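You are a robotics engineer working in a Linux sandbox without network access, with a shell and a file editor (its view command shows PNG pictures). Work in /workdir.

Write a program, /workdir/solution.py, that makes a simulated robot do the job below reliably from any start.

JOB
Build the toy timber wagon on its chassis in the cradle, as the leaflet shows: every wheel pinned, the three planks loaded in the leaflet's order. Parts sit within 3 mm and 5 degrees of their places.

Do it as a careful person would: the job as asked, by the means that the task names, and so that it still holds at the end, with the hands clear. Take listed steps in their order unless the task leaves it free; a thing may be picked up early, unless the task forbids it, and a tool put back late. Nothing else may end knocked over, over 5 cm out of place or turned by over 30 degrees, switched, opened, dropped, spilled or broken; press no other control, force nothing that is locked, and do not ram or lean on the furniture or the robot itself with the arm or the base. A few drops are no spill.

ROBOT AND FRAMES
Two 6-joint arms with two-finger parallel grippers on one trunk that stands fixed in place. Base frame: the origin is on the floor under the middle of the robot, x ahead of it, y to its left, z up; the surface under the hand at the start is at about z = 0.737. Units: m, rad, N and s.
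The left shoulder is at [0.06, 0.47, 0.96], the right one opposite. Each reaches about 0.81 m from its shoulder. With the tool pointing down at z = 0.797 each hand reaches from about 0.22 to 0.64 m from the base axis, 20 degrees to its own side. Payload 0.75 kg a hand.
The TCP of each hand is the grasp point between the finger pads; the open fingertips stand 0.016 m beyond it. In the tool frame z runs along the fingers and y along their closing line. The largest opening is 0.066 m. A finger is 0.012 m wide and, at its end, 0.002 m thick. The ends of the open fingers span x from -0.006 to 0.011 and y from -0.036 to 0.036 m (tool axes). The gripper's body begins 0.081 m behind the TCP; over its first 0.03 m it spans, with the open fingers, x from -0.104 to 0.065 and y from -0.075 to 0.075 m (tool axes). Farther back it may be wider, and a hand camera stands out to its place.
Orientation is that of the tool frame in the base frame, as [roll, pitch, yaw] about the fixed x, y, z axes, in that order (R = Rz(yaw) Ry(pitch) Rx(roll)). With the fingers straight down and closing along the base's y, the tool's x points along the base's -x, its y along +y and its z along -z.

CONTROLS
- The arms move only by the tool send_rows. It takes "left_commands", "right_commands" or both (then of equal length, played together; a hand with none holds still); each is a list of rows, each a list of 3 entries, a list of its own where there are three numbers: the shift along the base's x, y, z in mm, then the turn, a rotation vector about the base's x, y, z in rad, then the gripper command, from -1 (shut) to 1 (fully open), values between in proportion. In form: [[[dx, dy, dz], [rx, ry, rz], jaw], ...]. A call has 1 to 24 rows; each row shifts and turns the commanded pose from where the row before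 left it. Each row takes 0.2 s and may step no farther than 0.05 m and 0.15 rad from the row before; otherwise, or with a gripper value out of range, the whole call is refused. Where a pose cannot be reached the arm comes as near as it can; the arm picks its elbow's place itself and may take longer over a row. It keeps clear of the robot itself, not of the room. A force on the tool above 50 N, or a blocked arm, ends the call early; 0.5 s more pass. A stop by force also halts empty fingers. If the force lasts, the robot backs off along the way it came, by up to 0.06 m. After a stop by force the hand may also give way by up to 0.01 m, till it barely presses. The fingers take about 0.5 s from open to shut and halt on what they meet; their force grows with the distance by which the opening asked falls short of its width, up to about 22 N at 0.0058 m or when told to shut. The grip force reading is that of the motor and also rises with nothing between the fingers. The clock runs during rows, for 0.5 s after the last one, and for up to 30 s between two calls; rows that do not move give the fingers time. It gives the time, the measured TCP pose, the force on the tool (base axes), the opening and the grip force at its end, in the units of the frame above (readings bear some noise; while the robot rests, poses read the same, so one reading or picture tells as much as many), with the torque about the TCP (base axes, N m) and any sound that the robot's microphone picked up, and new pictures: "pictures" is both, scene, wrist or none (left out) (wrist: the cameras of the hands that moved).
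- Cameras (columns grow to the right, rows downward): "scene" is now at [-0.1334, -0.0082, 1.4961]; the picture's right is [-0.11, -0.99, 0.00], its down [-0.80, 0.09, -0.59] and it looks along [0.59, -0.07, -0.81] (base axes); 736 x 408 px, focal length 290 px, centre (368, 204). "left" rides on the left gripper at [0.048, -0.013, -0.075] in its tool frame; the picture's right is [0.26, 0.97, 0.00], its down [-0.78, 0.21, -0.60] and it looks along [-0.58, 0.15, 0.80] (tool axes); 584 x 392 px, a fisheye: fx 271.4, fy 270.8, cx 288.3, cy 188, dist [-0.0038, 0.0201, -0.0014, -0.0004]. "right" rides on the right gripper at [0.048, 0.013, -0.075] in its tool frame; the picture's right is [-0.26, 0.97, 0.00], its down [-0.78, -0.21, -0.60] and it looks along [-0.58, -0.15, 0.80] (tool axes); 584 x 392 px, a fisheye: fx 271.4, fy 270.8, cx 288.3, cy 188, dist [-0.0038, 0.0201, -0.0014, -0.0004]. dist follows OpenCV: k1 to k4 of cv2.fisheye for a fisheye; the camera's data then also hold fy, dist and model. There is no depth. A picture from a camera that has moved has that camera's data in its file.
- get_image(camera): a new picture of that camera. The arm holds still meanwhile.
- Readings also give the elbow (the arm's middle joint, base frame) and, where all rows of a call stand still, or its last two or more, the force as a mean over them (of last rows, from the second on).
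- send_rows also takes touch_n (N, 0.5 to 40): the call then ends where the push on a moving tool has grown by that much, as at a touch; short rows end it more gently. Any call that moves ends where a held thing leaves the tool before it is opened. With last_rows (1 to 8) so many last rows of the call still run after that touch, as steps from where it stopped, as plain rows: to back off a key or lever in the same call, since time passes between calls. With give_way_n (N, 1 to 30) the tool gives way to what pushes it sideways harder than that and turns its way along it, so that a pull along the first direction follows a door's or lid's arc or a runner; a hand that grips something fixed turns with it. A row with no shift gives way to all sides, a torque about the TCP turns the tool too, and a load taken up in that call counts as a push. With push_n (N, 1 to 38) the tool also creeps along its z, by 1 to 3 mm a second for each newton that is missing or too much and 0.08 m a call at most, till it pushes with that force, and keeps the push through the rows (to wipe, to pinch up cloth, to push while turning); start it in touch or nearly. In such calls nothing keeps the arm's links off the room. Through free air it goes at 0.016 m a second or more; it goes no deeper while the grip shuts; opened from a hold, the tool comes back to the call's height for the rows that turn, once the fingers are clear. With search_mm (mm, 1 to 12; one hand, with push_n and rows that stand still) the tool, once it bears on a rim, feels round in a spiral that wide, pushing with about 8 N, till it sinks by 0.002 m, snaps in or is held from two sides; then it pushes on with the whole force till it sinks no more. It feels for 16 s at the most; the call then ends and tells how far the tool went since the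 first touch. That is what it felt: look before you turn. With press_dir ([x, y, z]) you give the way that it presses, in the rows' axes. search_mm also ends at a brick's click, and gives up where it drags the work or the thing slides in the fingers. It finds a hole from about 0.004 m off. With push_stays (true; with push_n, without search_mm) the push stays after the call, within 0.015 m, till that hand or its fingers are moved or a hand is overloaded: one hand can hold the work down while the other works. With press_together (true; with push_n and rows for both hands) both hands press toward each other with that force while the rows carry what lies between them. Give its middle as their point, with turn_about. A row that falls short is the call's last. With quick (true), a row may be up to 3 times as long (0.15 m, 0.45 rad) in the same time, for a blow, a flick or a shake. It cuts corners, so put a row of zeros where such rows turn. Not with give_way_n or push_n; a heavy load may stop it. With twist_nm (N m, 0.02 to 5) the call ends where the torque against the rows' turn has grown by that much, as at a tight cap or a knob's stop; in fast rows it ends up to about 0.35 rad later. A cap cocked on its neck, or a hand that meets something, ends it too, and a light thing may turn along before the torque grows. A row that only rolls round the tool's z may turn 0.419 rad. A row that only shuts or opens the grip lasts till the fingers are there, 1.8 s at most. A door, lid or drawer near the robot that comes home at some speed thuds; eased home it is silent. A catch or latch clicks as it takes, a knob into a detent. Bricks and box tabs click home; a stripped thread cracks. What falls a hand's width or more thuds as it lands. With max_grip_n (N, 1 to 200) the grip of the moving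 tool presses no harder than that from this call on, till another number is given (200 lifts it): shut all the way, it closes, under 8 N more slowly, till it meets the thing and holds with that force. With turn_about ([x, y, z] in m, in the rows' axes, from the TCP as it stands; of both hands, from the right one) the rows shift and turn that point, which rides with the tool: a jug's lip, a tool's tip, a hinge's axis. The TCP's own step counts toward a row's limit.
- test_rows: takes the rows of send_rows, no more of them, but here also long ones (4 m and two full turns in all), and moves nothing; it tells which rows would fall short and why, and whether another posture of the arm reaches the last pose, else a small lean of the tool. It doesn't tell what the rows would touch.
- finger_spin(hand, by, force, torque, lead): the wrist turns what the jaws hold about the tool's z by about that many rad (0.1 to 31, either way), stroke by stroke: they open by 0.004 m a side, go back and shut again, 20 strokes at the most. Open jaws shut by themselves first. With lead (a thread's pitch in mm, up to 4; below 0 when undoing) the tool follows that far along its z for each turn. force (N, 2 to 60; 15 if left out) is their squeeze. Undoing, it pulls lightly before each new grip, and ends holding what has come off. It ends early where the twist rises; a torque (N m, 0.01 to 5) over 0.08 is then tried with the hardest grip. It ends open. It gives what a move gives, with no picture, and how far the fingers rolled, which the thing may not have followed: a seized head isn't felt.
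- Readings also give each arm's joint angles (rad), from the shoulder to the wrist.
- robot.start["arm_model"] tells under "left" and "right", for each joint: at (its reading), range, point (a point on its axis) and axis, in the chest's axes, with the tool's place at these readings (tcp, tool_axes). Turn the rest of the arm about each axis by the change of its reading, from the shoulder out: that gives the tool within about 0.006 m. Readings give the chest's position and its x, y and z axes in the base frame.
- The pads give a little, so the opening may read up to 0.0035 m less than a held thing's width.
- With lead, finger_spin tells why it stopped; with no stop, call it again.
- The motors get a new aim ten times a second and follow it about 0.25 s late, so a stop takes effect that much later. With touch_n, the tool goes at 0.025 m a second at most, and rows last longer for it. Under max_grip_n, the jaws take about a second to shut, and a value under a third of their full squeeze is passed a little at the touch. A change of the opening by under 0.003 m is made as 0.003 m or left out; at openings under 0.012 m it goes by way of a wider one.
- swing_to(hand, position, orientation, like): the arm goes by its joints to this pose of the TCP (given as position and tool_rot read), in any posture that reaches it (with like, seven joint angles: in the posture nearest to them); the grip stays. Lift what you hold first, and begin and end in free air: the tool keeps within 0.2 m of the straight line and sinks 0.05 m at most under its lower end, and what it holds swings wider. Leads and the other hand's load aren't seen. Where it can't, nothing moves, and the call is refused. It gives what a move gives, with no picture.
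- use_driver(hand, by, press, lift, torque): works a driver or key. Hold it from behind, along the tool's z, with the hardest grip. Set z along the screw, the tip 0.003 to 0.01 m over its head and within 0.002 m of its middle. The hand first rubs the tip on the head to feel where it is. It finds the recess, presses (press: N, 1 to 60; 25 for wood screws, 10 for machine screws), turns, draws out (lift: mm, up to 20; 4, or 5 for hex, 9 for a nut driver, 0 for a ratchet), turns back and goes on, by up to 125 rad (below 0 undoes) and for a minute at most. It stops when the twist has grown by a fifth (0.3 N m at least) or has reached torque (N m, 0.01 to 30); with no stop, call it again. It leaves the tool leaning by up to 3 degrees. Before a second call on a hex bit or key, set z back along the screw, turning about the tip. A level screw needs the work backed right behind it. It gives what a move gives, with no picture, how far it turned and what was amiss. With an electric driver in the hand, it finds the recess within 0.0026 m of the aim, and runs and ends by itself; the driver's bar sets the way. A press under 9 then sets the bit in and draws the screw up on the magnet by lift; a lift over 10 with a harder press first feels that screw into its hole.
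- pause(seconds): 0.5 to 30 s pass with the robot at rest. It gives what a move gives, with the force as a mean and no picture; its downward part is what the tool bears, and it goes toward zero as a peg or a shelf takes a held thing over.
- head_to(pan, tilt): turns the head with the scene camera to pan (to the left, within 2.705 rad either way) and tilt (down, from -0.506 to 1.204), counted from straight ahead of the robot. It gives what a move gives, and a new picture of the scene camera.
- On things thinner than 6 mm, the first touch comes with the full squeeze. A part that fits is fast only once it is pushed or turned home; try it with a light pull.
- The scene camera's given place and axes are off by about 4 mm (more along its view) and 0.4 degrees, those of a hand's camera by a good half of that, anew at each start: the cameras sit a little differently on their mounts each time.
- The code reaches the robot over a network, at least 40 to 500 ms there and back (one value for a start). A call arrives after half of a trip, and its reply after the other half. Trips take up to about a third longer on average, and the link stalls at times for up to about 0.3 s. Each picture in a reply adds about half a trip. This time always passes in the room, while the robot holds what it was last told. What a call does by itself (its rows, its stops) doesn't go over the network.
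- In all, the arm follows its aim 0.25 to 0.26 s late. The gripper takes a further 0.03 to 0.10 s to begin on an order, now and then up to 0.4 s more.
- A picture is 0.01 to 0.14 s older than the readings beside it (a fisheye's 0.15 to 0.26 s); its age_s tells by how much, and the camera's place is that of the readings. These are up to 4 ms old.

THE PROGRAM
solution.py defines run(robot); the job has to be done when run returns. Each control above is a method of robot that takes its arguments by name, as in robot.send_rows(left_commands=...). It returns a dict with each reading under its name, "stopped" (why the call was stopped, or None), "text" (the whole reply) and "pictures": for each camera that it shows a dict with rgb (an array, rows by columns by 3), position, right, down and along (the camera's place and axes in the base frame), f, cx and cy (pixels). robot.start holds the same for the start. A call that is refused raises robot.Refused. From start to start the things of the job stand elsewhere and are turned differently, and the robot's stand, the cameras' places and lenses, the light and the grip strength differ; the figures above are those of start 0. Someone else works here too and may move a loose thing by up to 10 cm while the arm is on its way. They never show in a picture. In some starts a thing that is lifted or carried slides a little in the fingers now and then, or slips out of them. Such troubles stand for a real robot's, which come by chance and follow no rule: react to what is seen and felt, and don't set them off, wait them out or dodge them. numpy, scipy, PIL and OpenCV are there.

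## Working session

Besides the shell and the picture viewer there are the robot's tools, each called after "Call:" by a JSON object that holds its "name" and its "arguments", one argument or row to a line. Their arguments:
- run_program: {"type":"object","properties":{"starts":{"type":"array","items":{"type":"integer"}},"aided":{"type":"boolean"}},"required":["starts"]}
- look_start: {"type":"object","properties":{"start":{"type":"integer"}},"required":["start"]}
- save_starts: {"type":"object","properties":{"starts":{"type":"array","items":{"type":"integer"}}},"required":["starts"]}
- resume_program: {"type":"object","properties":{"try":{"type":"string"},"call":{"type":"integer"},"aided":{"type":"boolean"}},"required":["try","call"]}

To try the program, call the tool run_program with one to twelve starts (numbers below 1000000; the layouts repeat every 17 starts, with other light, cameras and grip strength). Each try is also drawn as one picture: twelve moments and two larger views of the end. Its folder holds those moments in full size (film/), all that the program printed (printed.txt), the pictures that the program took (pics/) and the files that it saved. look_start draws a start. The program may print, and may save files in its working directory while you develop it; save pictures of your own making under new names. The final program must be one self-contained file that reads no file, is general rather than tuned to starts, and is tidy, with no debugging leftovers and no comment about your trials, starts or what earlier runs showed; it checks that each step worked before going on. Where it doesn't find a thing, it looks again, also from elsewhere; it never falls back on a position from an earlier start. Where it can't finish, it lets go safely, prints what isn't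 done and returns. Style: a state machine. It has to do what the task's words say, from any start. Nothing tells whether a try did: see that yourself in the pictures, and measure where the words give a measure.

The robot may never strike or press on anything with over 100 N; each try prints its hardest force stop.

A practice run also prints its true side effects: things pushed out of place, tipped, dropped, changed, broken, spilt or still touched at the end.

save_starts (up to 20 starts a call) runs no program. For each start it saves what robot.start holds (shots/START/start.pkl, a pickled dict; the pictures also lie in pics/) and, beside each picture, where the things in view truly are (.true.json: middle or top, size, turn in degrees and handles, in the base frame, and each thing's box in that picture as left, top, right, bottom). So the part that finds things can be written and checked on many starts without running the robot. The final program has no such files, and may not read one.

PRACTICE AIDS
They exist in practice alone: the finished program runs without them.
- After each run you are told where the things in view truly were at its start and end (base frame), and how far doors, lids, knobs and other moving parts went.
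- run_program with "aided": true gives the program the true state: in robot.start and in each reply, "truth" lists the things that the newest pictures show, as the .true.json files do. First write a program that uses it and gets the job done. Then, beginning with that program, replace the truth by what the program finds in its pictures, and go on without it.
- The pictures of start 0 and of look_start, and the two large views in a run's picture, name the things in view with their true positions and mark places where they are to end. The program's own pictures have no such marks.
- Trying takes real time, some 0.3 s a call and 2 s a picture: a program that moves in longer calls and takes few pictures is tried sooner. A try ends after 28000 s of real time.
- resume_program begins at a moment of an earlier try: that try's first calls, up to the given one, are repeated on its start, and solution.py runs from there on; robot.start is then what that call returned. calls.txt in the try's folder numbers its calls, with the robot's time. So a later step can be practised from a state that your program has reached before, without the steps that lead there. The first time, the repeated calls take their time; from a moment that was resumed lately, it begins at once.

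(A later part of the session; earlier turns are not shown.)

```bash
cd /workdir && cat src/30_vision.py src/40_kin.py src/45_site.py
```

```text
# ---------------------------------------------------------------- fitting models to pictures

class View:
    """A picture, its lens and the pose of its camera in the work frame."""

    def __init__(self, picture):
        self.rgb = np.asarray(picture["rgb"], np.float32)
        self.focal = np.array([picture["f"], picture.get("fy", picture["f"])])
        self.middle = np.array([picture["cx"], picture["cy"]]) - 0.5
        self.dist = picture["dist"] if picture.get("model") == "fisheye" else None
        axes = np.array([picture["right"], picture["down"], picture["along"]]).T
        self.told = pose(np.array(picture["position"]) * 1000, Rotation.from_matrix(axes).as_matrix())
        self.pose = self.told
        self.riders = []
        r, g, b = np.moveaxis(np.log(self.rgb + 14), 2, 0)
        self.tint = np.dstack([0.3 * r + 0.5 * g + 0.2 * b, r - g, b - g])
        self.blurs = {}

    @property
    def hand(self):
        """The bodies that ride with the camera, in the work frame."""
        return [body.moved(self.pose @ body.pose) for body in self.riders]

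    def soft(self, sigma):
        if sigma not in self.blurs:
            self.blurs[sigma] = cv2.GaussianBlur(self.tint, (0, 0), sigma)
        return self.blurs[sigma]

    def bend(self, t):
        k, s = self.dist, t * t
        return 1 + s * (k[0] + s * (k[1] + s * (k[2] + s * k[3])))

    def pixels(self, points):
        P = (points - self.pose[:3, 3]) @ self.pose[:3, :3]
        if self.dist is None:
            return self.middle + self.focal * P[..., :2] / np.maximum(P[..., 2:], 1e-3)
        r = norm(P[..., :2]) + 1e-9
        t = np.minimum(np.arctan2(r, P[..., 2]), 1.7)
        return self.middle + self.focal * P[..., :2] * (t * self.bend(t) / r)[..., None]

    def rays(self, pixels):
        xy = (pixels - self.middle) / self.focal
        r = norm(xy)[..., None] + 1e-9
        t = np.arctan(r) if self.dist is None else r / self.bend(r / self.bend(r / self.bend(r)))
        return np.concatenate([xy / r * np.sin(t), np.cos(t)], -1) @ self.pose[:3, :3].T

    def on_level(self, pixels, z):
        rays = self.rays(pixels)
        return self.pose[:3, 3] + rays * ((z - self.pose[2, 3]) / np.minimum(rays[..., 2], -1e-3))[..., None]

    def shows(self, pixels, margin=4):
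        size = np.array(self.rgb.shape[1::-1])
        inside = ((pixels > margin) & (pixels < size - 1 - margin)).all(-1)
        return inside if self.dist is None else inside & (norm(pixels - self.middle) < LENS_CIRCLE - margin)


def sample(image, pixels):
    grid = np.asarray(pixels, np.float32)
    if not grid.size:
        return np.zeros(grid.shape[:-1] + image.shape[2:], image.dtype)
    if grid.ndim == 2:
        return sample(image, grid[None])[0]
    return cv2.remap(image, grid, None, cv2.INTER_LINEAR, borderMode=cv2.BORDER_REPLICATE)


def cast(eye, rays, bodies):
    """What each ray meets first: its distance, paint, surface normal and the number of the body."""
    depth, normal = np.full(len(rays), np.inf), np.zeros((len(rays), 3))
    paint, owner = np.full(len(rays), PAINT["room"]), np.full(len(rays), -1)
    for number, body in enumerate(bodies):
        start, local = apply(inv(body.pose), eye), rays @ body.pose[:3, :3]
        for solid in body.solids:
            to = solid.centre - start
            graze = to @ to - solid.radius ** 2
            near = np.flatnonzero(local @ to > (np.sqrt(graze) if graze > 0 else -np.inf))
            if len(near):
                t, n = solid.hit(start, local[near])
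                first = t < depth[near]
                i = near[first]
                depth[i], normal[i] = t[first], n[first] @ body.pose[:3, :3].T
                paint[i], owner[i] = PAINT[solid.paint], number
    return depth, paint, normal, owner


class Edges:
    """Points on the edges of some bodies that a view should show, with the step in colour at each.

    How bright an upright face is depends on the light, so the step is foreseen for two lightings.
    """

    def __init__(self, view, bodies, others, spacing=4.0):
        eye, self.view = view.pose[:3, 3], view
        points, tangents = [], []
        for body in bodies:
            start = apply(inv(body.pose), eye)
            for solid in body.solids:
                step = spacing * max(norm(solid.centre - start), solid.radius) / view.focal[0]
                P, D = map(np.concatenate, zip(*solid.outline(start, step)))
                points.append(apply(body.pose, P))
                tangents.append(D @ body.pose[:3, :3].T)
        P, D = np.vstack(points), np.vstack(tangents)
        keep = view.shows(view.pixels(P))
        P, D = P[keep], D[keep]
        uv, far = view.pixels(P), norm(P - eye)
        across = unit(view.pixels(P + 0.05 * D) - uv)[:, ::-1] * (1, -1)
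        rays = view.rays((uv + np.array([-0.6, 0.6, -2.5, 2.5])[:, None, None] * across).reshape(-1, 2))
        found = cast(eye, np.vstack([rays, unit(P - eye)]), list(bodies) + list(others) + view.hand)
        depth, paint, normal, owner = (a.reshape(5, len(P), *a.shape[1:]) for a in found)
        crease = paint[0] == paint[1]
        step = TINTS[paint[1]] - TINTS[paint[0]]
        step[:, 0] += 0.5 * (np.maximum(normal[1, :, 2], 0) - np.maximum(normal[0, :, 2], 0))
        mine = ((owner[:2] >= 0) & (owner[:2] < len(bodies))).any(0)
        keep = mine & (depth[4] > far - 1.5) & (paint[:4] != PAINT["robot"]).all(0)
        keep &= ~crease | ((abs(step[:, 0]) > 0.2) & ((normal[0] * normal[1]).sum(1) < 0.5))
        keep &= (paint[:2] != PAINT["room"]).all(0) & ((paint[0] == paint[2]) | (paint[1] == paint[3]))
        trust = np.clip(norm(step * TINT_WEIGHT) / 0.35, 0.3, 1) * np.where(crease, 0.7, 1)
        self.points, self.across, self.trust = P[keep], across[keep], trust[keep]
        doubt = np.where(crease, 0.25, 0.5) * (1 - np.clip(normal[:2, :, 2].min(0), 0, 1))
        steps = (step + np.multiply.outer((-doubt, doubt), X))[:, keep] * TINT_WEIGHT
        self.probes = np.float32(unit(steps) * TINT_WEIGHT / np.clip(norm(steps), 0.2, 0.7)[..., None])

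    def slopes(self, frame):
        """How the points move in the picture under a small twist of the frame that carries them."""
        uv = self.view.pixels(self.points)
        axes, arm = frame[:3, :3].T, self.points - frame[:3, 3]
        moves = [(a, 1e-2) for a in axes] + [(np.cross(a, arm), 1e-4) for a in axes]
        return uv, np.stack([(self.view.pixels(self.points + m * e) - uv) / e for m, e in moves], -1)

    def agreement(self, uv, width, pick=slice(None)):
        """How well the expected steps show at these sets of pixels, from 0 to 1."""
        image, reach = self.view.soft(max(0.5 * width, 0.7)), width * self.across[pick]
        step = sample(image, uv + reach) - sample(image, uv - reach)
        fit = np.maximum(*[np.einsum("...ni,ni->...n", step, probe[pick]) for probe in self.probes])
        return np.clip(fit, -0.3, 0.8) @ self.trust[pick] / (0.8 * self.trust[pick].sum())

    def match(self, uv, reach):
        """The distance across each edge to the step in the picture that fits it, and a weight for it."""
        t = np.arange(-reach - 2, reach + 2.01, 0.5)
        line = uv[:, None] + t[:, None] * self.across[:, None]
        beside = self.across[:, None, ::-1] * (1, -1)
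        rgb, tint = (sum(sample(im, line + k * beside) for k in (-1, 0, 1)) / 3
                     for im in (self.view.rgb, self.view.tint))
        slope = norm(rgb[:, 4:] + rgb[:, 3:-1] - rgb[:, 1:-3] - rgb[:, :-4])
        fit = np.einsum("nti,kni->knt", tint[:, 6:] - tint[:, :-6], self.probes).max(0)
        before, here, after, t = slope[:, :-2], slope[:, 1:-1], slope[:, 2:], t[3:-3]
        sharp = 0.25 * np.clip((here - 20) / 40, 0, 1) * (fit > -0.03)
        merit = np.clip(fit + sharp, 0, 0.9) * (here >= before) * (here > after) * (here > 9)
        i, j = np.arange(len(uv)), (merit * np.exp(-0.7 * (t / reach) ** 2)).argmax(1)
        bow = np.minimum(before[i, j] - 2 * here[i, j] + after[i, j], -1e-6)
        offset = t[j] + np.clip(0.25 * (before[i, j] - after[i, j]) / bow, -0.25, 0.25)
        return offset, self.trust * np.clip((merit[i, j] - 0.08) / 0.2, 0, 1)


class Fit:
    """Moves a group of bodies rigidly until their edges lie on those in the views.

    The spread says how far the group may be off (mm and degrees) along and about the axes of the frame.
    The result is the motion, the share of the edges that were found, and the covariance of the twist.
    """

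    def __init__(self, views, bodies, others, frame, spread, spacing=4.0):
        self.views, self.bodies, self.others, self.frame, self.spacing = views, bodies, others, frame, spacing
        self.spread = np.asarray(spread, float) * (1, 1, 1, DEG, DEG, DEG)
        self.twist, self.found, self.count, self.cov = np.zeros(6), 0.0, 0, np.diag(self.spread ** 2)
        self.score, self.rms = 0.0, np.inf

    @property
    def motion(self):
        return self.frame @ from_twist(self.twist) @ inv(self.frame)

    def edges(self, spacing):
        motion = self.motion
        sets = [Edges(v, [b.moved(motion @ b.pose) for b in self.bodies], self.others, spacing) for v in self.views]
        pivot = pose(apply(self.frame, self.twist[:3]), self.frame[:3, :3])
        return [(e, *e.slopes(pivot)) for e in sets if len(e.points) > 5]

    def advance(self, d):
        self.twist = np.r_[self.twist[:3] + d[:3], rotvec(rot(d[3:]) @ rot(self.twist[3:]))]

    def search(self, tries=500):
        """Finds the rough place by drawing twists, ever closer around the best ones."""
        sets, mean, cov = self.edges(1.5 * self.spacing), np.zeros(6), np.diag(self.spread ** 2)
        if not sets:
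            return self
        picks = [RNG.permutation(len(uv))[:260] for _, uv, _ in sets]
        for _ in range(10):
            blur = np.sqrt(np.median(np.einsum("nij,jk,nik->n", sets[0][2], cov, sets[0][2])))
            width = min((1.5, 2.5, 4.0, 7.0), key=lambda w: abs(np.log(w / (0.45 * blur + 0.1))))
            d = RNG.multivariate_normal(mean, cov, tries)
            d[0] = mean
            score = np.mean([e.agreement(uv[i] + np.moveaxis(J[i] @ d.T, 2, 0), width, i)
                             for (e, uv, J), i in zip(sets, picks)], 0)
            best = d[np.argsort(0.004 * (((d + self.twist) / self.spread) ** 2).sum(1) - score)[:tries // 25]]
            mean = best[:len(best) // 2].mean(0)
            cov = 0.85 * (best - mean).T @ (best - mean) / len(best) + 0.15 * cov
            if blur < 2:
                break
        self.advance(mean)
        return self

    def refine(self, reaches=(5, 2.5)):
        """Least squares on the distances between the model's edges and the picture's."""
        for reach in reaches:
            sets, d = self.edges(self.spacing), np.zeros(6)
            if not sets:
                self.found = self.count = 0
                return self
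            A = np.vstack([np.einsum("ni,nij->nj", e.across, J) for e, _, J in sets])
            for band in (reach, 0.6 * reach):
                offset, weight = map(np.concatenate, zip(*[e.match(uv + J @ d, reach) for e, uv, J in sets]))
                offset += A @ d
                for _ in range(5):
                    w = weight / (1 + ((offset - A @ d) / (0.6 * band)) ** 2) ** 2
                    H = (A.T * w) @ A + np.diag(self.spread ** -2)
                    d = np.linalg.solve(H, (A.T * w) @ offset - self.twist / self.spread ** 2)
            good = (abs(offset - A @ d) < 1.2) * weight
            self.count, self.found = good.sum(), good.sum() / sum(e.trust.sum() for e, _, _ in sets)
            self.rms = np.sqrt(good @ (offset - A @ d) ** 2 / (good.sum() + 1e-9))
            self.score = np.mean([e.agreement(uv + J @ d, 1.5) for e, uv, J in sets])
            self.cov = np.linalg.inv(H)
            self.advance(d)
        return self


# ---------------------------------------------------------------- the arms' kinematics

JOINTS = [0, 1, 3, 4, 5, 6]


def spin(axis, a):
    """Rotations about the y (1) or z (2) axis by an array of angles."""
    i, j = (axis + 1) % 3, (axis + 2) % 3
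    R = np.zeros(np.shape(a) + (3, 3))
    R[..., axis, axis] = 1
    R[..., i, i] = R[..., j, j] = np.cos(a)
    R[..., j, i], R[..., i, j] = np.sin(a), -np.sin(a)
    return R


class Chain:
    """Waist, shoulder, elbow and a ball wrist. With all angles zero the arm points straight up."""
    AXES = (2, 1, 1, 2, 1, 2)

    def __init__(self, model, chest):
        T, points, axes = pose(np.array(chest) * 1000), [], []
        for j in JOINTS:
            point, axis = np.array(model["point"][j]) * 1000, unit(np.array(model["axis"][j]))
            points.append(apply(T, point))
            axes.append(T[:3, :3] @ axis)
            T = T @ about(point, rot(-axis * model["at"][j]))
        self.signs = np.array([np.sign(axis[i]) for axis, i in zip(axes, self.AXES)])
        self.low, self.high = np.sort(np.array(model["range"])[JOINTS] * self.signs[:, None]).T
        self.shoulder, self.upper = points[1], (points[2] - points[1]) * (1, 0, 1)
        self.fore = norm(points[4] - points[2])
        self.hand = norm(apply(T, np.array(model["tcp"]) * 1000) - points[4])

    def links(self, q):
        """The rotation after each joint, and the places of the elbow, the wrist and the TCP."""
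        R = list(itertools.accumulate((spin(axis, q[..., j]) for j, axis in enumerate(self.AXES)), np.matmul))
        elbow = self.shoulder + R[1] @ self.upper
        wrist = elbow + R[2][..., 2] * self.fore
        return R, elbow, wrist, wrist + R[5][..., 2] * self.hand

    def forward(self, q):
        R, _, _, tcp = self.links(q)
        T = np.zeros(q.shape[:-1] + (4, 4))
        T[..., :3, :3], T[..., :3, 3], T[..., 3, 3] = R[5], tcp, 1
        return T

    def jacobian(self, q, link=2):
        """How the joints move the elbow (0), the wrist (1) or the TCP (2)."""
        R, *points = self.links(q)
        axes = np.array([r[:, i] for r, i in zip(R, self.AXES)]) * (np.arange(6) < (2, 3, 6)[link])[:, None]
        pivots = np.array([self.shoulder] * 2 + [points[0]] + [points[1]] * 3)
        return np.vstack([np.cross(axes, points[link] - pivots).T, axes.T])

    def inverse(self, T):
        """Joint angles for tool poses, elbow up and wrist bent forward, and the reach left to spare."""
        to = T[..., :3, 3] - T[..., :3, 2] * self.hand - self.shoulder
        upper, far = norm(self.upper), norm(to)
        crank = np.arctan2(self.upper[0], self.upper[2])
        bend = np.arccos(np.clip((far ** 2 - upper ** 2 - self.fore ** 2) / (2 * upper * self.fore), -1, 1))
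        lean = np.arccos(to[..., 2] / far) - np.arctan2(self.fore * np.sin(bend), upper + self.fore * np.cos(bend))
        waist = np.arctan2(to[..., 1], to[..., 0])
        W = np.swapaxes(spin(2, waist) @ spin(1, lean + bend), -1, -2) @ T[..., :3, :3]
        q = np.stack([waist, lean - crank, bend + crank, np.arctan2(W[..., 1, 2], W[..., 0, 2]),
                      np.arccos(np.clip(W[..., 2, 2], -1, 1)), np.arctan2(W[..., 2, 1], -W[..., 2, 0])], -1)
        return q, upper + self.fore - far

    def spare(self, q):
        bend = np.maximum(q[..., 2] - np.arctan2(self.upper[0], self.upper[2]), 0)
        return (norm(self.upper) + self.fore) * (1 - np.cos(bend / 2))

    def read(self, reply, side):
        """The joint angles of a reply, sharpened by the TCP's position, which is given more finely."""
        q = np.array(reply[side + "_joint angles"])[JOINTS] * self.signs
        T = self.forward(q)
        R = Rotation.from_euler("xyz", reply[side + "_tool_rot"]).as_matrix()
        miss = np.r_[np.array(reply[side + "_position"]) * 1000 - T[:3, 3], rotvec(R @ T[:3, :3].T)]
        weight = np.array([1e-2, 1e-2, 1e-2, 1, 1, 1])
        J = self.jacobian(q) * weight[:, None]
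        return q + np.linalg.solve(J.T @ J + np.eye(6), J.T @ (miss * weight))


# ---------------------------------------------------------------- what is known of the workplace

class Setback(Exception):
    """A step did not work out."""


class Site:
    """The jig's place in the base frame, and everything on and around it in the work frame."""

    def __init__(self, frame, scale):
        self.set_up(frame, scale)

    def set_up(self, frame, scale):
        self.frame, self.first_frame, self.scale = frame, frame, scale
        self.jig, self.chassis = Body("jig", jig_solids(scale), pose()), Body("chassis", chassis_solids(scale), pose())
        self.seats, self.parts = kit(scale)

    def room(self):
        base = inv(self.frame)
        return [Body("room", room_solids(self.scale), base @ self.first_frame), Body("stand", stand_solids(), base)]

    def known(self, *but):
        return [b for b in [self.jig, self.chassis] + self.parts if b.pose is not None and b not in but]

    def scene(self, *but):
        return self.known(*but) + self.room()

    def wagon(self):
        return [self.chassis] + [seat.part for seat in self.seats if seat.part]

    def loose(self, kind=None):
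        return [part for part in self.parts if part.pose is not None and not part.seat and kind in (None, part.kind)]

    def lost(self, kind=None):
        return [part for part in self.parts if part.pose is None and kind in (None, part.kind)]

    def empty(self, kind=None):
        return [seat for seat in self.seats if not seat.part and kind in (None, seat.kind)]

    def home(self, seat):
        return self.chassis.pose @ seat.place

    def offset(self, seat, place):
        """How far the nose of a part at some place is beside a seat's axis, and how far it still has to go."""
        kind, home = seat.kind, self.home(seat)
        noses = np.array([(k * 0.5 * kind.half[0] * (not kind.round), 0, -kind.half[2]) for k in (1, -1)])
        moves = apply(inv(home) @ kind.aligned(place, home), noses) - noses
        return norm(moves[:, :2]).max(), moves[:, 2].mean()

    def entered(self, seat, place):
        aside, height = self.offset(seat, place)
        return aside < 2.5 and -4 < height < seat.depth - seat.chamfer - 1.2


class Relief:
    """A height map of the workplace, which tells how near points come to the bodies in it."""
    CORNER, SPAN = np.array([-520, -660]), np.array([860, 1320])

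    def __init__(self, bodies, cell=1, radii=(0, 1, 2, 3, 5, 8, 12, 17)):
        self.cell, self.size = cell, self.SPAN // cell
        height = np.full(self.size, -100, np.float32)
        for body in bodies:
            for solid in body.solids:
                eye = apply(body.pose, solid.centre) + 1e5 * Z
                start = apply(inv(body.pose), eye)
                rim = self.cells(apply(body.pose, np.vstack([points for points, _ in solid.outline(start, 3)])))
                (i0, j0), (i1, j1) = rim.min(0), rim.max(0) + 1
                grid = np.moveaxis(np.mgrid[i0:i1, j0:j1, 0:1], 0, -1).reshape(-1, 3) * cell + (*self.CORNER, 0)
                rays = unit(grid - eye)
                top = eye[2] + rays[:, 2] * solid.hit(start, rays @ body.pose[:3, :3])[0]
                height[i0:i1, j0:j1] = np.maximum(height[i0:i1, j0:j1], top.reshape(i1 - i0, -1))
        layers = [height]
        for more in np.diff((0,) + radii) // cell:
            layers.append(cv2.dilate(layers[-1], cv2.getStructuringElement(cv2.MORPH_ELLIPSE, (2 * more + 1,) * 2)))
        self.layers, self.beside = np.dstack(layers[1:]), np.float32(np.add(radii, (0,) + radii[:-1]) / 2)

    def cells(self, points):
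        return np.clip(np.rint((points[..., :2] - self.CORNER) / self.cell).astype(int), 0, self.size - 1)

    def above(self, points):
        """How high the points lie over everything within each of the radii."""
        cells = self.cells(points)
        return points[..., 2:].astype(np.float32) - self.layers[cells[..., 0], cells[..., 1]]

    def clearance(self, points):
        return np.sqrt((np.maximum(self.above(points), 0) ** 2 + self.beside ** 2).min(-1))
```

```bash
cd /workdir && cat src/50_arm.py src/60_survey.py
```

```text
# ---------------------------------------------------------------- moving an arm

@functools.cache
def hand_skin(side, gap):
    """Points all over the left (1) or right (-1) hand, in the tool frame."""
    return np.vstack([solid.skin((15, 25, 4)) for solid in finger_solids(gap)]
                     + [solid.skin((15, 15, 15)) for solid in palm_solids(gap) + housing_solids(-side)])


class Arm:
    """One arm: where its hand is in the work frame, what it holds, and how it is moved.

    The joints are soft: to move, each has to be led by its sag and by its friction.
    """
    GIVE = 1e-3 / np.array([80, 240, 220, 70, 115, 25])
    WEIGHTS = (3.7, 5.2, 3.1)
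    FRICTION, LOAD_FRICTION = np.array([4.9, 2.8, 5.4, 1.9, 1.2, 2.9]) * 1e-3, np.array([0, 0.52, 0.16, 0, 0.2, 0])

    def __init__(self, robot, side, site):
        self.robot, self.side, self.site, self.sign = robot, side, site, 1 if side == "left" else -1
        self.chain = Chain(robot.start["arm_model"][side], robot.start["chest position"])
        self.offsets, self.fix, self.trim = np.zeros(6), np.zeros(6), np.zeros(3)
        self.jaw, self.held, self.in_hand, self.other = WIDEST, None, None, None
        self.parked = np.array([0.15 * self.sign, -0.25, 1.85, 0, 1.45, 0])
        self.note(robot.start)
        self.command = self.chain.forward(self.q)
        self.mount = inv(self.command) @ View(robot.start["pictures"][side]).told

    def note(self, reply):
        self.reply, self.q = reply, self.chain.read(reply, self.side)
        self.gap = reply[self.side + "_finger_gap"] * 1000
        force = reply.get(self.side + "_mean force") or reply[self.side + "_ft_force"]
        self.force = np.array(force) @ self.site.frame[:3, :3]

    @property
    def tool(self):
        return self.tool_at(self.q)

    @property
    def load(self):
        """The pose of the part in the hand."""
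        return self.tool @ self.in_hand

    def tool_at(self, q):
        T = inv(self.site.frame) @ self.chain.forward(q + self.offsets)
        T[..., :3, 3], T[..., :3, :3] = T[..., :3, 3] + self.fix[:3], rot(self.fix[3:]) @ T[..., :3, :3]
        return T

    def seen_at(self, tool):
        """Takes note of where the tool was seen to be. More than the arm can be off means that the board has slid."""
        def error():
            self.fix = np.zeros(6)
            return np.r_[(tool - self.tool)[:3, 3], rotvec(tool[:3, :3] @ self.tool[:3, :3].T)]

        limit = np.array([2, 2, np.inf, np.inf, np.inf, 0.7 * DEG])
        slide = error() - np.clip(error(), -limit, limit)
        self.site.frame = self.site.frame @ inv(pose(slide[:3]) @ about(self.tool[:3, 3], rot(slide[3:])))
        self.fix = error()

    def joints_for(self, tool):
        """The joint readings at which the tool has these poses, and the reach left to spare."""
        T = tool.copy()
        T[..., :3, 3], T[..., :3, :3] = T[..., :3, 3] - self.fix[:3], rot(-self.fix[3:]) @ T[..., :3, :3]
        q, spare = self.chain.inverse(self.site.frame @ T)
        q = q - self.offsets
        return q, np.minimum(spare, self.chain.spare(q))

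    def strain(self, tool):
        """How awkward these tool poses are for the arm; endless where it cannot work in them."""
        q, spare = self.joints_for(tool)
        wrist = self.chain.links(q)[2] - self.chain.shoulder
        room = np.minimum(q - self.chain.low, self.chain.high - q)
        return (2 * ramp(spare, 75, 10) + ramp(q[..., 4], 0.65, 0.28) + ramp(q[..., 4], 1.5, 1.95)
                + ramp(room[..., [3, 5]].min(-1), 0.7, 0.25) + ramp(room[..., 1], 0.15, 0.03)
                + ramp(norm(wrist[..., :2]), 230, 150) + 0.02 * (q[..., 3] ** 2 + q[..., 5] ** 2))

    def burden(self, q):
        """The sag of each joint under the arm's weight, and the lead that overcomes its friction."""
        sag = self.GIVE * sum(weight * self.chain.jacobian(q, link)[2] for link, weight in enumerate(self.WEIGHTS))
        return sag, self.FRICTION + self.LOAD_FRICTION * abs(sag)

    def rows(self, path, push=ORIGIN):
        """Rows that lead the joints along a path, in the end pressing with a force (N, in the work frame)."""
        sag, friction = self.burden(self.q)
        slack = np.clip((self.chain.inverse(pose(-self.trim) @ self.command)[0] - self.q - sag) / friction, -1, 1)
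        commands = []
        for last, q in zip([self.q, *path], path):
            (sag, friction), slack = self.burden(q), np.clip(slack + (q - last) / 0.0015, -1, 1)
            commands.append(q + sag + slack * friction)
        strain = self.GIVE * (self.chain.jacobian(path[-1])[:3].T @ self.site.frame[:3, :3] @ push)
        commands += [commands[-1] + strain * share for share in np.linspace(0, 1, int(norm(push) / 3 + 1.9))[1:]]
        rows = []
        for goal in pose(self.trim) @ self.chain.forward(np.array(commands)):
            twist = rotvec(goal[:3, :3] @ self.command[:3, :3].T)
            count = int(max(norm((goal - self.command)[:3, 3]) / 49, norm(twist) / 0.147)) + 1
            for left in range(count, 0, -1):
                shift, step = np.round((goal - self.command)[:3, 3] / left, 1), np.round(twist / count, 4)
                self.command = pose(self.command[:3, 3] + shift, rot(step) @ self.command[:3, :3])
                rows.append([shift.tolist(), step.tolist(), self.jaw / WIDEST * 2 - 1])
        return rows

    def still(self, count):
        return [[[0, 0, 0], [0, 0, 0], self.jaw / WIDEST * 2 - 1]] * count

    def follow(self, path, free=True, push=ORIGIN):
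        """Moves along a joint path. What a free move falls short by is partly made up for in the next."""
        play({self: self.rows(path, push) + self.still(1)})
        if free:
            miss = (self.chain.forward(path[-1]) - self.chain.forward(self.q))[:3, 3]
            self.trim = np.clip(0.9 * self.trim + 0.35 * miss, -5, 5)

    def straight(self, goals, pace):
        """A joint path that takes the tool straight from goal to goal, by some mm a row."""
        poses, here = [], self.tool
        for goal in goals:
            n = int(max(norm(goal[:3, 3] - here[:3, 3]), 150 * norm(rotvec(inv(here) @ goal))) / pace) + 1
            poses += [blend(here, goal, (i + 1) / n) for i in range(n)]
            here = goal
        path, spare = self.joints_for(np.array(poses))
        if spare.min() < 1 or abs(np.diff(np.vstack([self.q, path]), axis=0)).max() > 0.6:
            raise Setback(f"the {self.side} arm cannot go straight there")
        return path

    def move(self, *goals, pace=8, free=True, push=ORIGIN):
        self.follow(self.straight(goals, pace), free, push)

    def reach(self, goal, tolerance, free=True):
        """Moves to a pose, and again while it misses by more than the tolerance along the tool's axes."""
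        for _ in range(3):
            self.move(goal, pace=5, free=free)
            if (abs((inv(self.tool) @ goal)[:3, 3]) < tolerance).all():
                break

    def raised(self, q, lift):
        """Joints that put the TCP higher by the arm alone, so that it never runs out of reach."""
        for _ in range(int(lift / 10) + 1):
            J = self.chain.jacobian(q)[:3, :3]
            q = q + np.r_[np.linalg.solve(J.T @ J + 100 * np.eye(3), J[2] * lift / (int(lift / 10) + 1)), ORIGIN]
        return q

    def travel(self, goal, alone=True):
        """Goes to a tool pose by the joints, over everything that is in the way. The other arm makes room first."""
        if alone:
            self.other.rest()
        self.fix = np.zeros(6)
        target, points = self.joints_for(goal)[0], hand_skin(self.sign, round(max(self.gap, self.jaw)))
        if self.held:
            points = np.vstack([points, apply(self.in_hand, self.held.kind.hull)])
        relief = Relief(self.site.scene(), 4, (16,))
        steps = norm((target - self.q) * (17, 15, 11, 8, 9, 8)) * (1.3 if self.held else 1)
        way = self.q + np.outer(ease(int(steps) + 3), target - self.q)
        for lift in range(0, 240, 15):
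            path = np.array([self.raised(q, lift) for q in way])
            if relief.above(apply(self.tool_at(path), points)).min() > 10:
                break
        heights = np.linspace(0, lift, lift // 25 + 2)[:-1] if lift else []
        self.follow([self.raised(self.q, h) for h in heights[1:]] + list(path)
                    + [self.raised(target, h) for h in heights[::-1]])

    def grip(self, opening):
        self.jaw = float(np.clip(opening, 0, WIDEST))
        play({self: self.still(4)})

    def rest(self):
        """Takes the arm out of the way."""
        if abs(self.q - self.parked).max() > 0.15:
            self.travel(self.tool_at(self.parked), alone=False)

    def swing_aside(self):
        """The first move, which also makes the commanded pose known."""
        goal = self.chain.forward(self.parked)
        try:
            self.note(self.robot.swing_to(hand=self.side, position=(goal[:3, 3] / 1000).tolist(),
                                          orientation=Rotation.from_matrix(goal[:3, :3]).as_euler("xyz").tolist(),
                                          like=np.insert(self.parked * self.chain.signs, 2, 0).tolist()))
            self.command = goal
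        except self.robot.Refused:
            self.rest()

    def picture(self):
        view = View(self.robot.get_image(camera=self.side)["pictures"][self.side])
        view.pose = self.tool @ self.mount
        view.riders = [Body("hand", finger_solids(self.gap, grow=0.3) + palm_solids(self.gap), inv(self.mount))]
        if self.held:
            view.riders.append(self.held.moved(inv(self.mount) @ self.in_hand))
        return view


def ease(count):
    return (1 - np.cos(np.linspace(0, np.pi, count))) / 2


def play(rows, **options):
    """Sends rows to one arm or to both."""
    count = max(map(len, rows.values()))
    rows = {arm: own + arm.still(count - len(own)) for arm, own in rows.items()}
    for part in np.array_split(np.arange(count), -(-count // 24)):
        commands = {arm.side + "_commands": [own[i] for i in part] for arm, own in rows.items()}
        reply = next(iter(rows)).robot.send_rows(**commands, **options)
        for arm in rows:
            arm.note(reply)
            if reply["stopped"]:
                arm.command = arm.chain.forward(arm.q)
        if reply["stopped"]:
            raise Setback(reply["stopped"])


# ---------------------------------------------------------------- finding the jig and calibrating the arms

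BOARD_LEVEL, USUAL_SCALE = 749, 0.965


def rough_site(view):
    """The jig as the scene camera shows it, or None. The blue chassis gives the first guess."""
    base_pose, tint = view.told, view.soft(1.5)
    view.pose = base_pose
    ground = view.on_level(np.moveaxis(np.indices(tint.shape[:2])[::-1], 0, -1), BOARD_LEVEL + 55)
    near = (abs(ground[..., 0] - 520) < 330) & (abs(ground[..., 1]) < 450)
    blue = tint[..., 2] - tint[..., 1]
    count, _, stats, centres = cv2.connectedComponentsWithStats(np.uint8(near & (blue > 0.5 * (blue * near).max())))
    best = None
    for blob in 1 + np.argsort(-stats[1:, cv2.CC_STAT_AREA])[:2]:
        view.pose = base_pose
        middle = view.on_level(centres[blob], BOARD_LEVEL + 55)
        for yaw in range(-24, 25, 8):
            site = Site(pose(middle) @ turn(Z, yaw) @ pose((-18, 0, -55)), USUAL_SCALE)
            view.pose = inv(site.frame) @ base_pose
            for spread in ((12, 8, 15, 0.2, 0.2, 5), (6, 3, 10, 0.2, 0.2, 1)):
                fit = Fit([view], site.known(), site.room(), pose(), spread, 3).search().refine((3, 2))
                view.pose = inv(fit.motion) @ view.pose
            if fit.found > 0.45 and (best is None or fit.score > best[0]):
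                best = fit.score, base_pose @ inv(view.pose)
        if best:
            eye, frame = base_pose[:3, 3], best[1]
            stretch = (BOARD_LEVEL - eye[2]) / (frame[2, 3] - eye[2])
            return Site(level(eye + (frame[:3, 3] - eye) * stretch, heading(frame)), USUAL_SCALE * stretch)
    return None


def heading(T):
    return np.arctan2(T[1, 0], T[0, 0])


def level(point, yaw):
    return pose(point, rot(yaw * Z))


def locate(site, view, pivot, spreads, *but):
    """Corrects the pose of a view by the known things in it."""
    for shift, tilt in spreads:
        fit = Fit([view], site.known(*but), site.room() + [b for b in but if b.pose is not None], pivot,
                  [shift] * 3 + [tilt] * 3).search().refine()
        view.pose = inv(fit.motion) @ view.pose
    return fit


def viewpoint(arm, target, distance, tilt=0, lean=0, roll=0):
    """The cost and the pose of a hand whose camera has the target between the open fingertips."""
    way, scene = target - apply(inv(arm.site.frame), arm.chain.shoulder), arm.site.scene()
    eye, ahead = arm.mount[:3, 3], unit(FINGERTIP - arm.mount[:3, 3])
    changes = np.array(list(itertools.product(range(-40, 80, 5), (1, 0.5, 0), (0, 45, 100))))
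    poses = np.array([level(target, np.arctan2(way[1], way[0])) @ turn(Y, 180 - tilt - more) @ turn(X, lean * share)
                      @ turn(Z, roll * share) @ pose(-eye - ahead * (distance + back)) for more, share, back in changes])
    room = Relief(scene, 4, (16,)).above(apply(poses, hand_skin(arm.sign, WIDEST))).min((1, 2))
    cost = arm.strain(poses) + (changes[:, 0] / 40) ** 2 + 1 - changes[:, 1] + changes[:, 2] / 50 + ramp(room, 35, 10)
    return cost.min(), poses[cost.argmin()]


def measure_mount(arm, views):
    """Where the camera sits on the hand, from the outline of the fingers."""
    wide = (-3000, 3000)
    backdrop = palm_solids(arm.gap) + box("board", wide, wide, (200, 210)) + box("board", (-300, -290), wide, wide)
    fingers, copies = Body("fingers", finger_solids(arm.gap, "finger"), pose()), [copy.copy(view) for view in views]
    for view in copies:
        view.pose, view.riders = arm.mount, []
    fit = Fit(copies, [fingers], [Body("backdrop", backdrop, pose())], arm.mount, (2, 2, 2, 0.25, 0.25, 0.25), 2)
    return inv(fit.motion) @ arm.mount if fit.search().refine((4, 2, 2)).found > 0.3 else arm.mount


def calibrate(site, arms, sightings, rough):
    """The jig's pose and scale and the joints' offsets that best explain where the hand cameras were seen."""
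    def misses(x):
        out = [(x - guess) / spread]
        for arm, q, camera in sightings:
            seen = level(x[:3], x[3]) @ pose(camera[:3, 3] * x[4], camera[:3, :3]) @ inv(arm.mount)
            told = arm.chain.forward(q + x[5:].reshape(2, 6)[arms.index(arm)])
            out.append(to_twist(inv(told) @ seen) / np.repeat([1.3, 0.3 * DEG], 3))
        return np.concatenate(out)

    guess = np.r_[rough[:3, 3], heading(rough), USUAL_SCALE, np.zeros(12)]
    spread = np.r_[20, 20, 20, 2 * DEG, 0.04, np.tile((0.7, 1, 1.5, 2.5, 2.5, 2.5), 2) * DEG]
    result = least_squares(misses, guess, x_scale=spread, loss="soft_l1", f_scale=2)
    site.set_up(level(result.x[:3], result.x[3]), result.x[4])
    for arm, offsets in zip(arms, result.x[5:].reshape(2, 6)):
        arm.offsets = offsets


def survey(site, arms):
    """Tours the jig with both hand cameras, calibrates on the way, and gives the views."""
    stops = (((-20, 130), 380, -10, 0, 0), ((-120, 50), 290, 5, 20, 30), ((70, 170), 290, 0, -20, -35),
             ((50, 360), 300, -20, 10, 20), ((-110, 330), 300, -25, -15, -25), ((-60, 220), 240, 15, 25, -10))
    sightings, views, rough = [], [], site.frame
    for arm in arms:
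        for (x, y), distance, tilt, lean, roll in stops:
            cost, goal = viewpoint(arm, x * X + y * arm.sign * Y, distance, tilt, lean * arm.sign, roll * arm.sign)
            if cost == np.inf:
                continue
            arm.travel(goal)
            view = arm.picture()
            guess = view.pose
            for first in ((7, 3), (12, 5), (20, 7)):
                view.pose = guess
                fit = locate(site, view, arm.tool, (first, (4, 1.5)))
                if fit.found > 0.5 and fit.count > 60:
                    sightings.append((arm, arm.q, pose(view.pose[:3, 3] / site.scale, view.pose[:3, :3])))
                    views.append(view)
                    calibrate(site, arms, sightings, rough)
                    break
        own = [view for view, sighting in zip(views, sightings) if sighting[0] is arm]
        if len(own) < 3:
            raise Setback(f"the {arm.side} hand's camera did not find the jig")
        arm.mount = measure_mount(arm, own)
    calibrate(site, arms, sightings, rough)
    for view, (_, _, camera) in zip(views, sightings):
        view.pose = pose(camera[:3, 3] * site.scale, camera[:3, :3])
    return views
```

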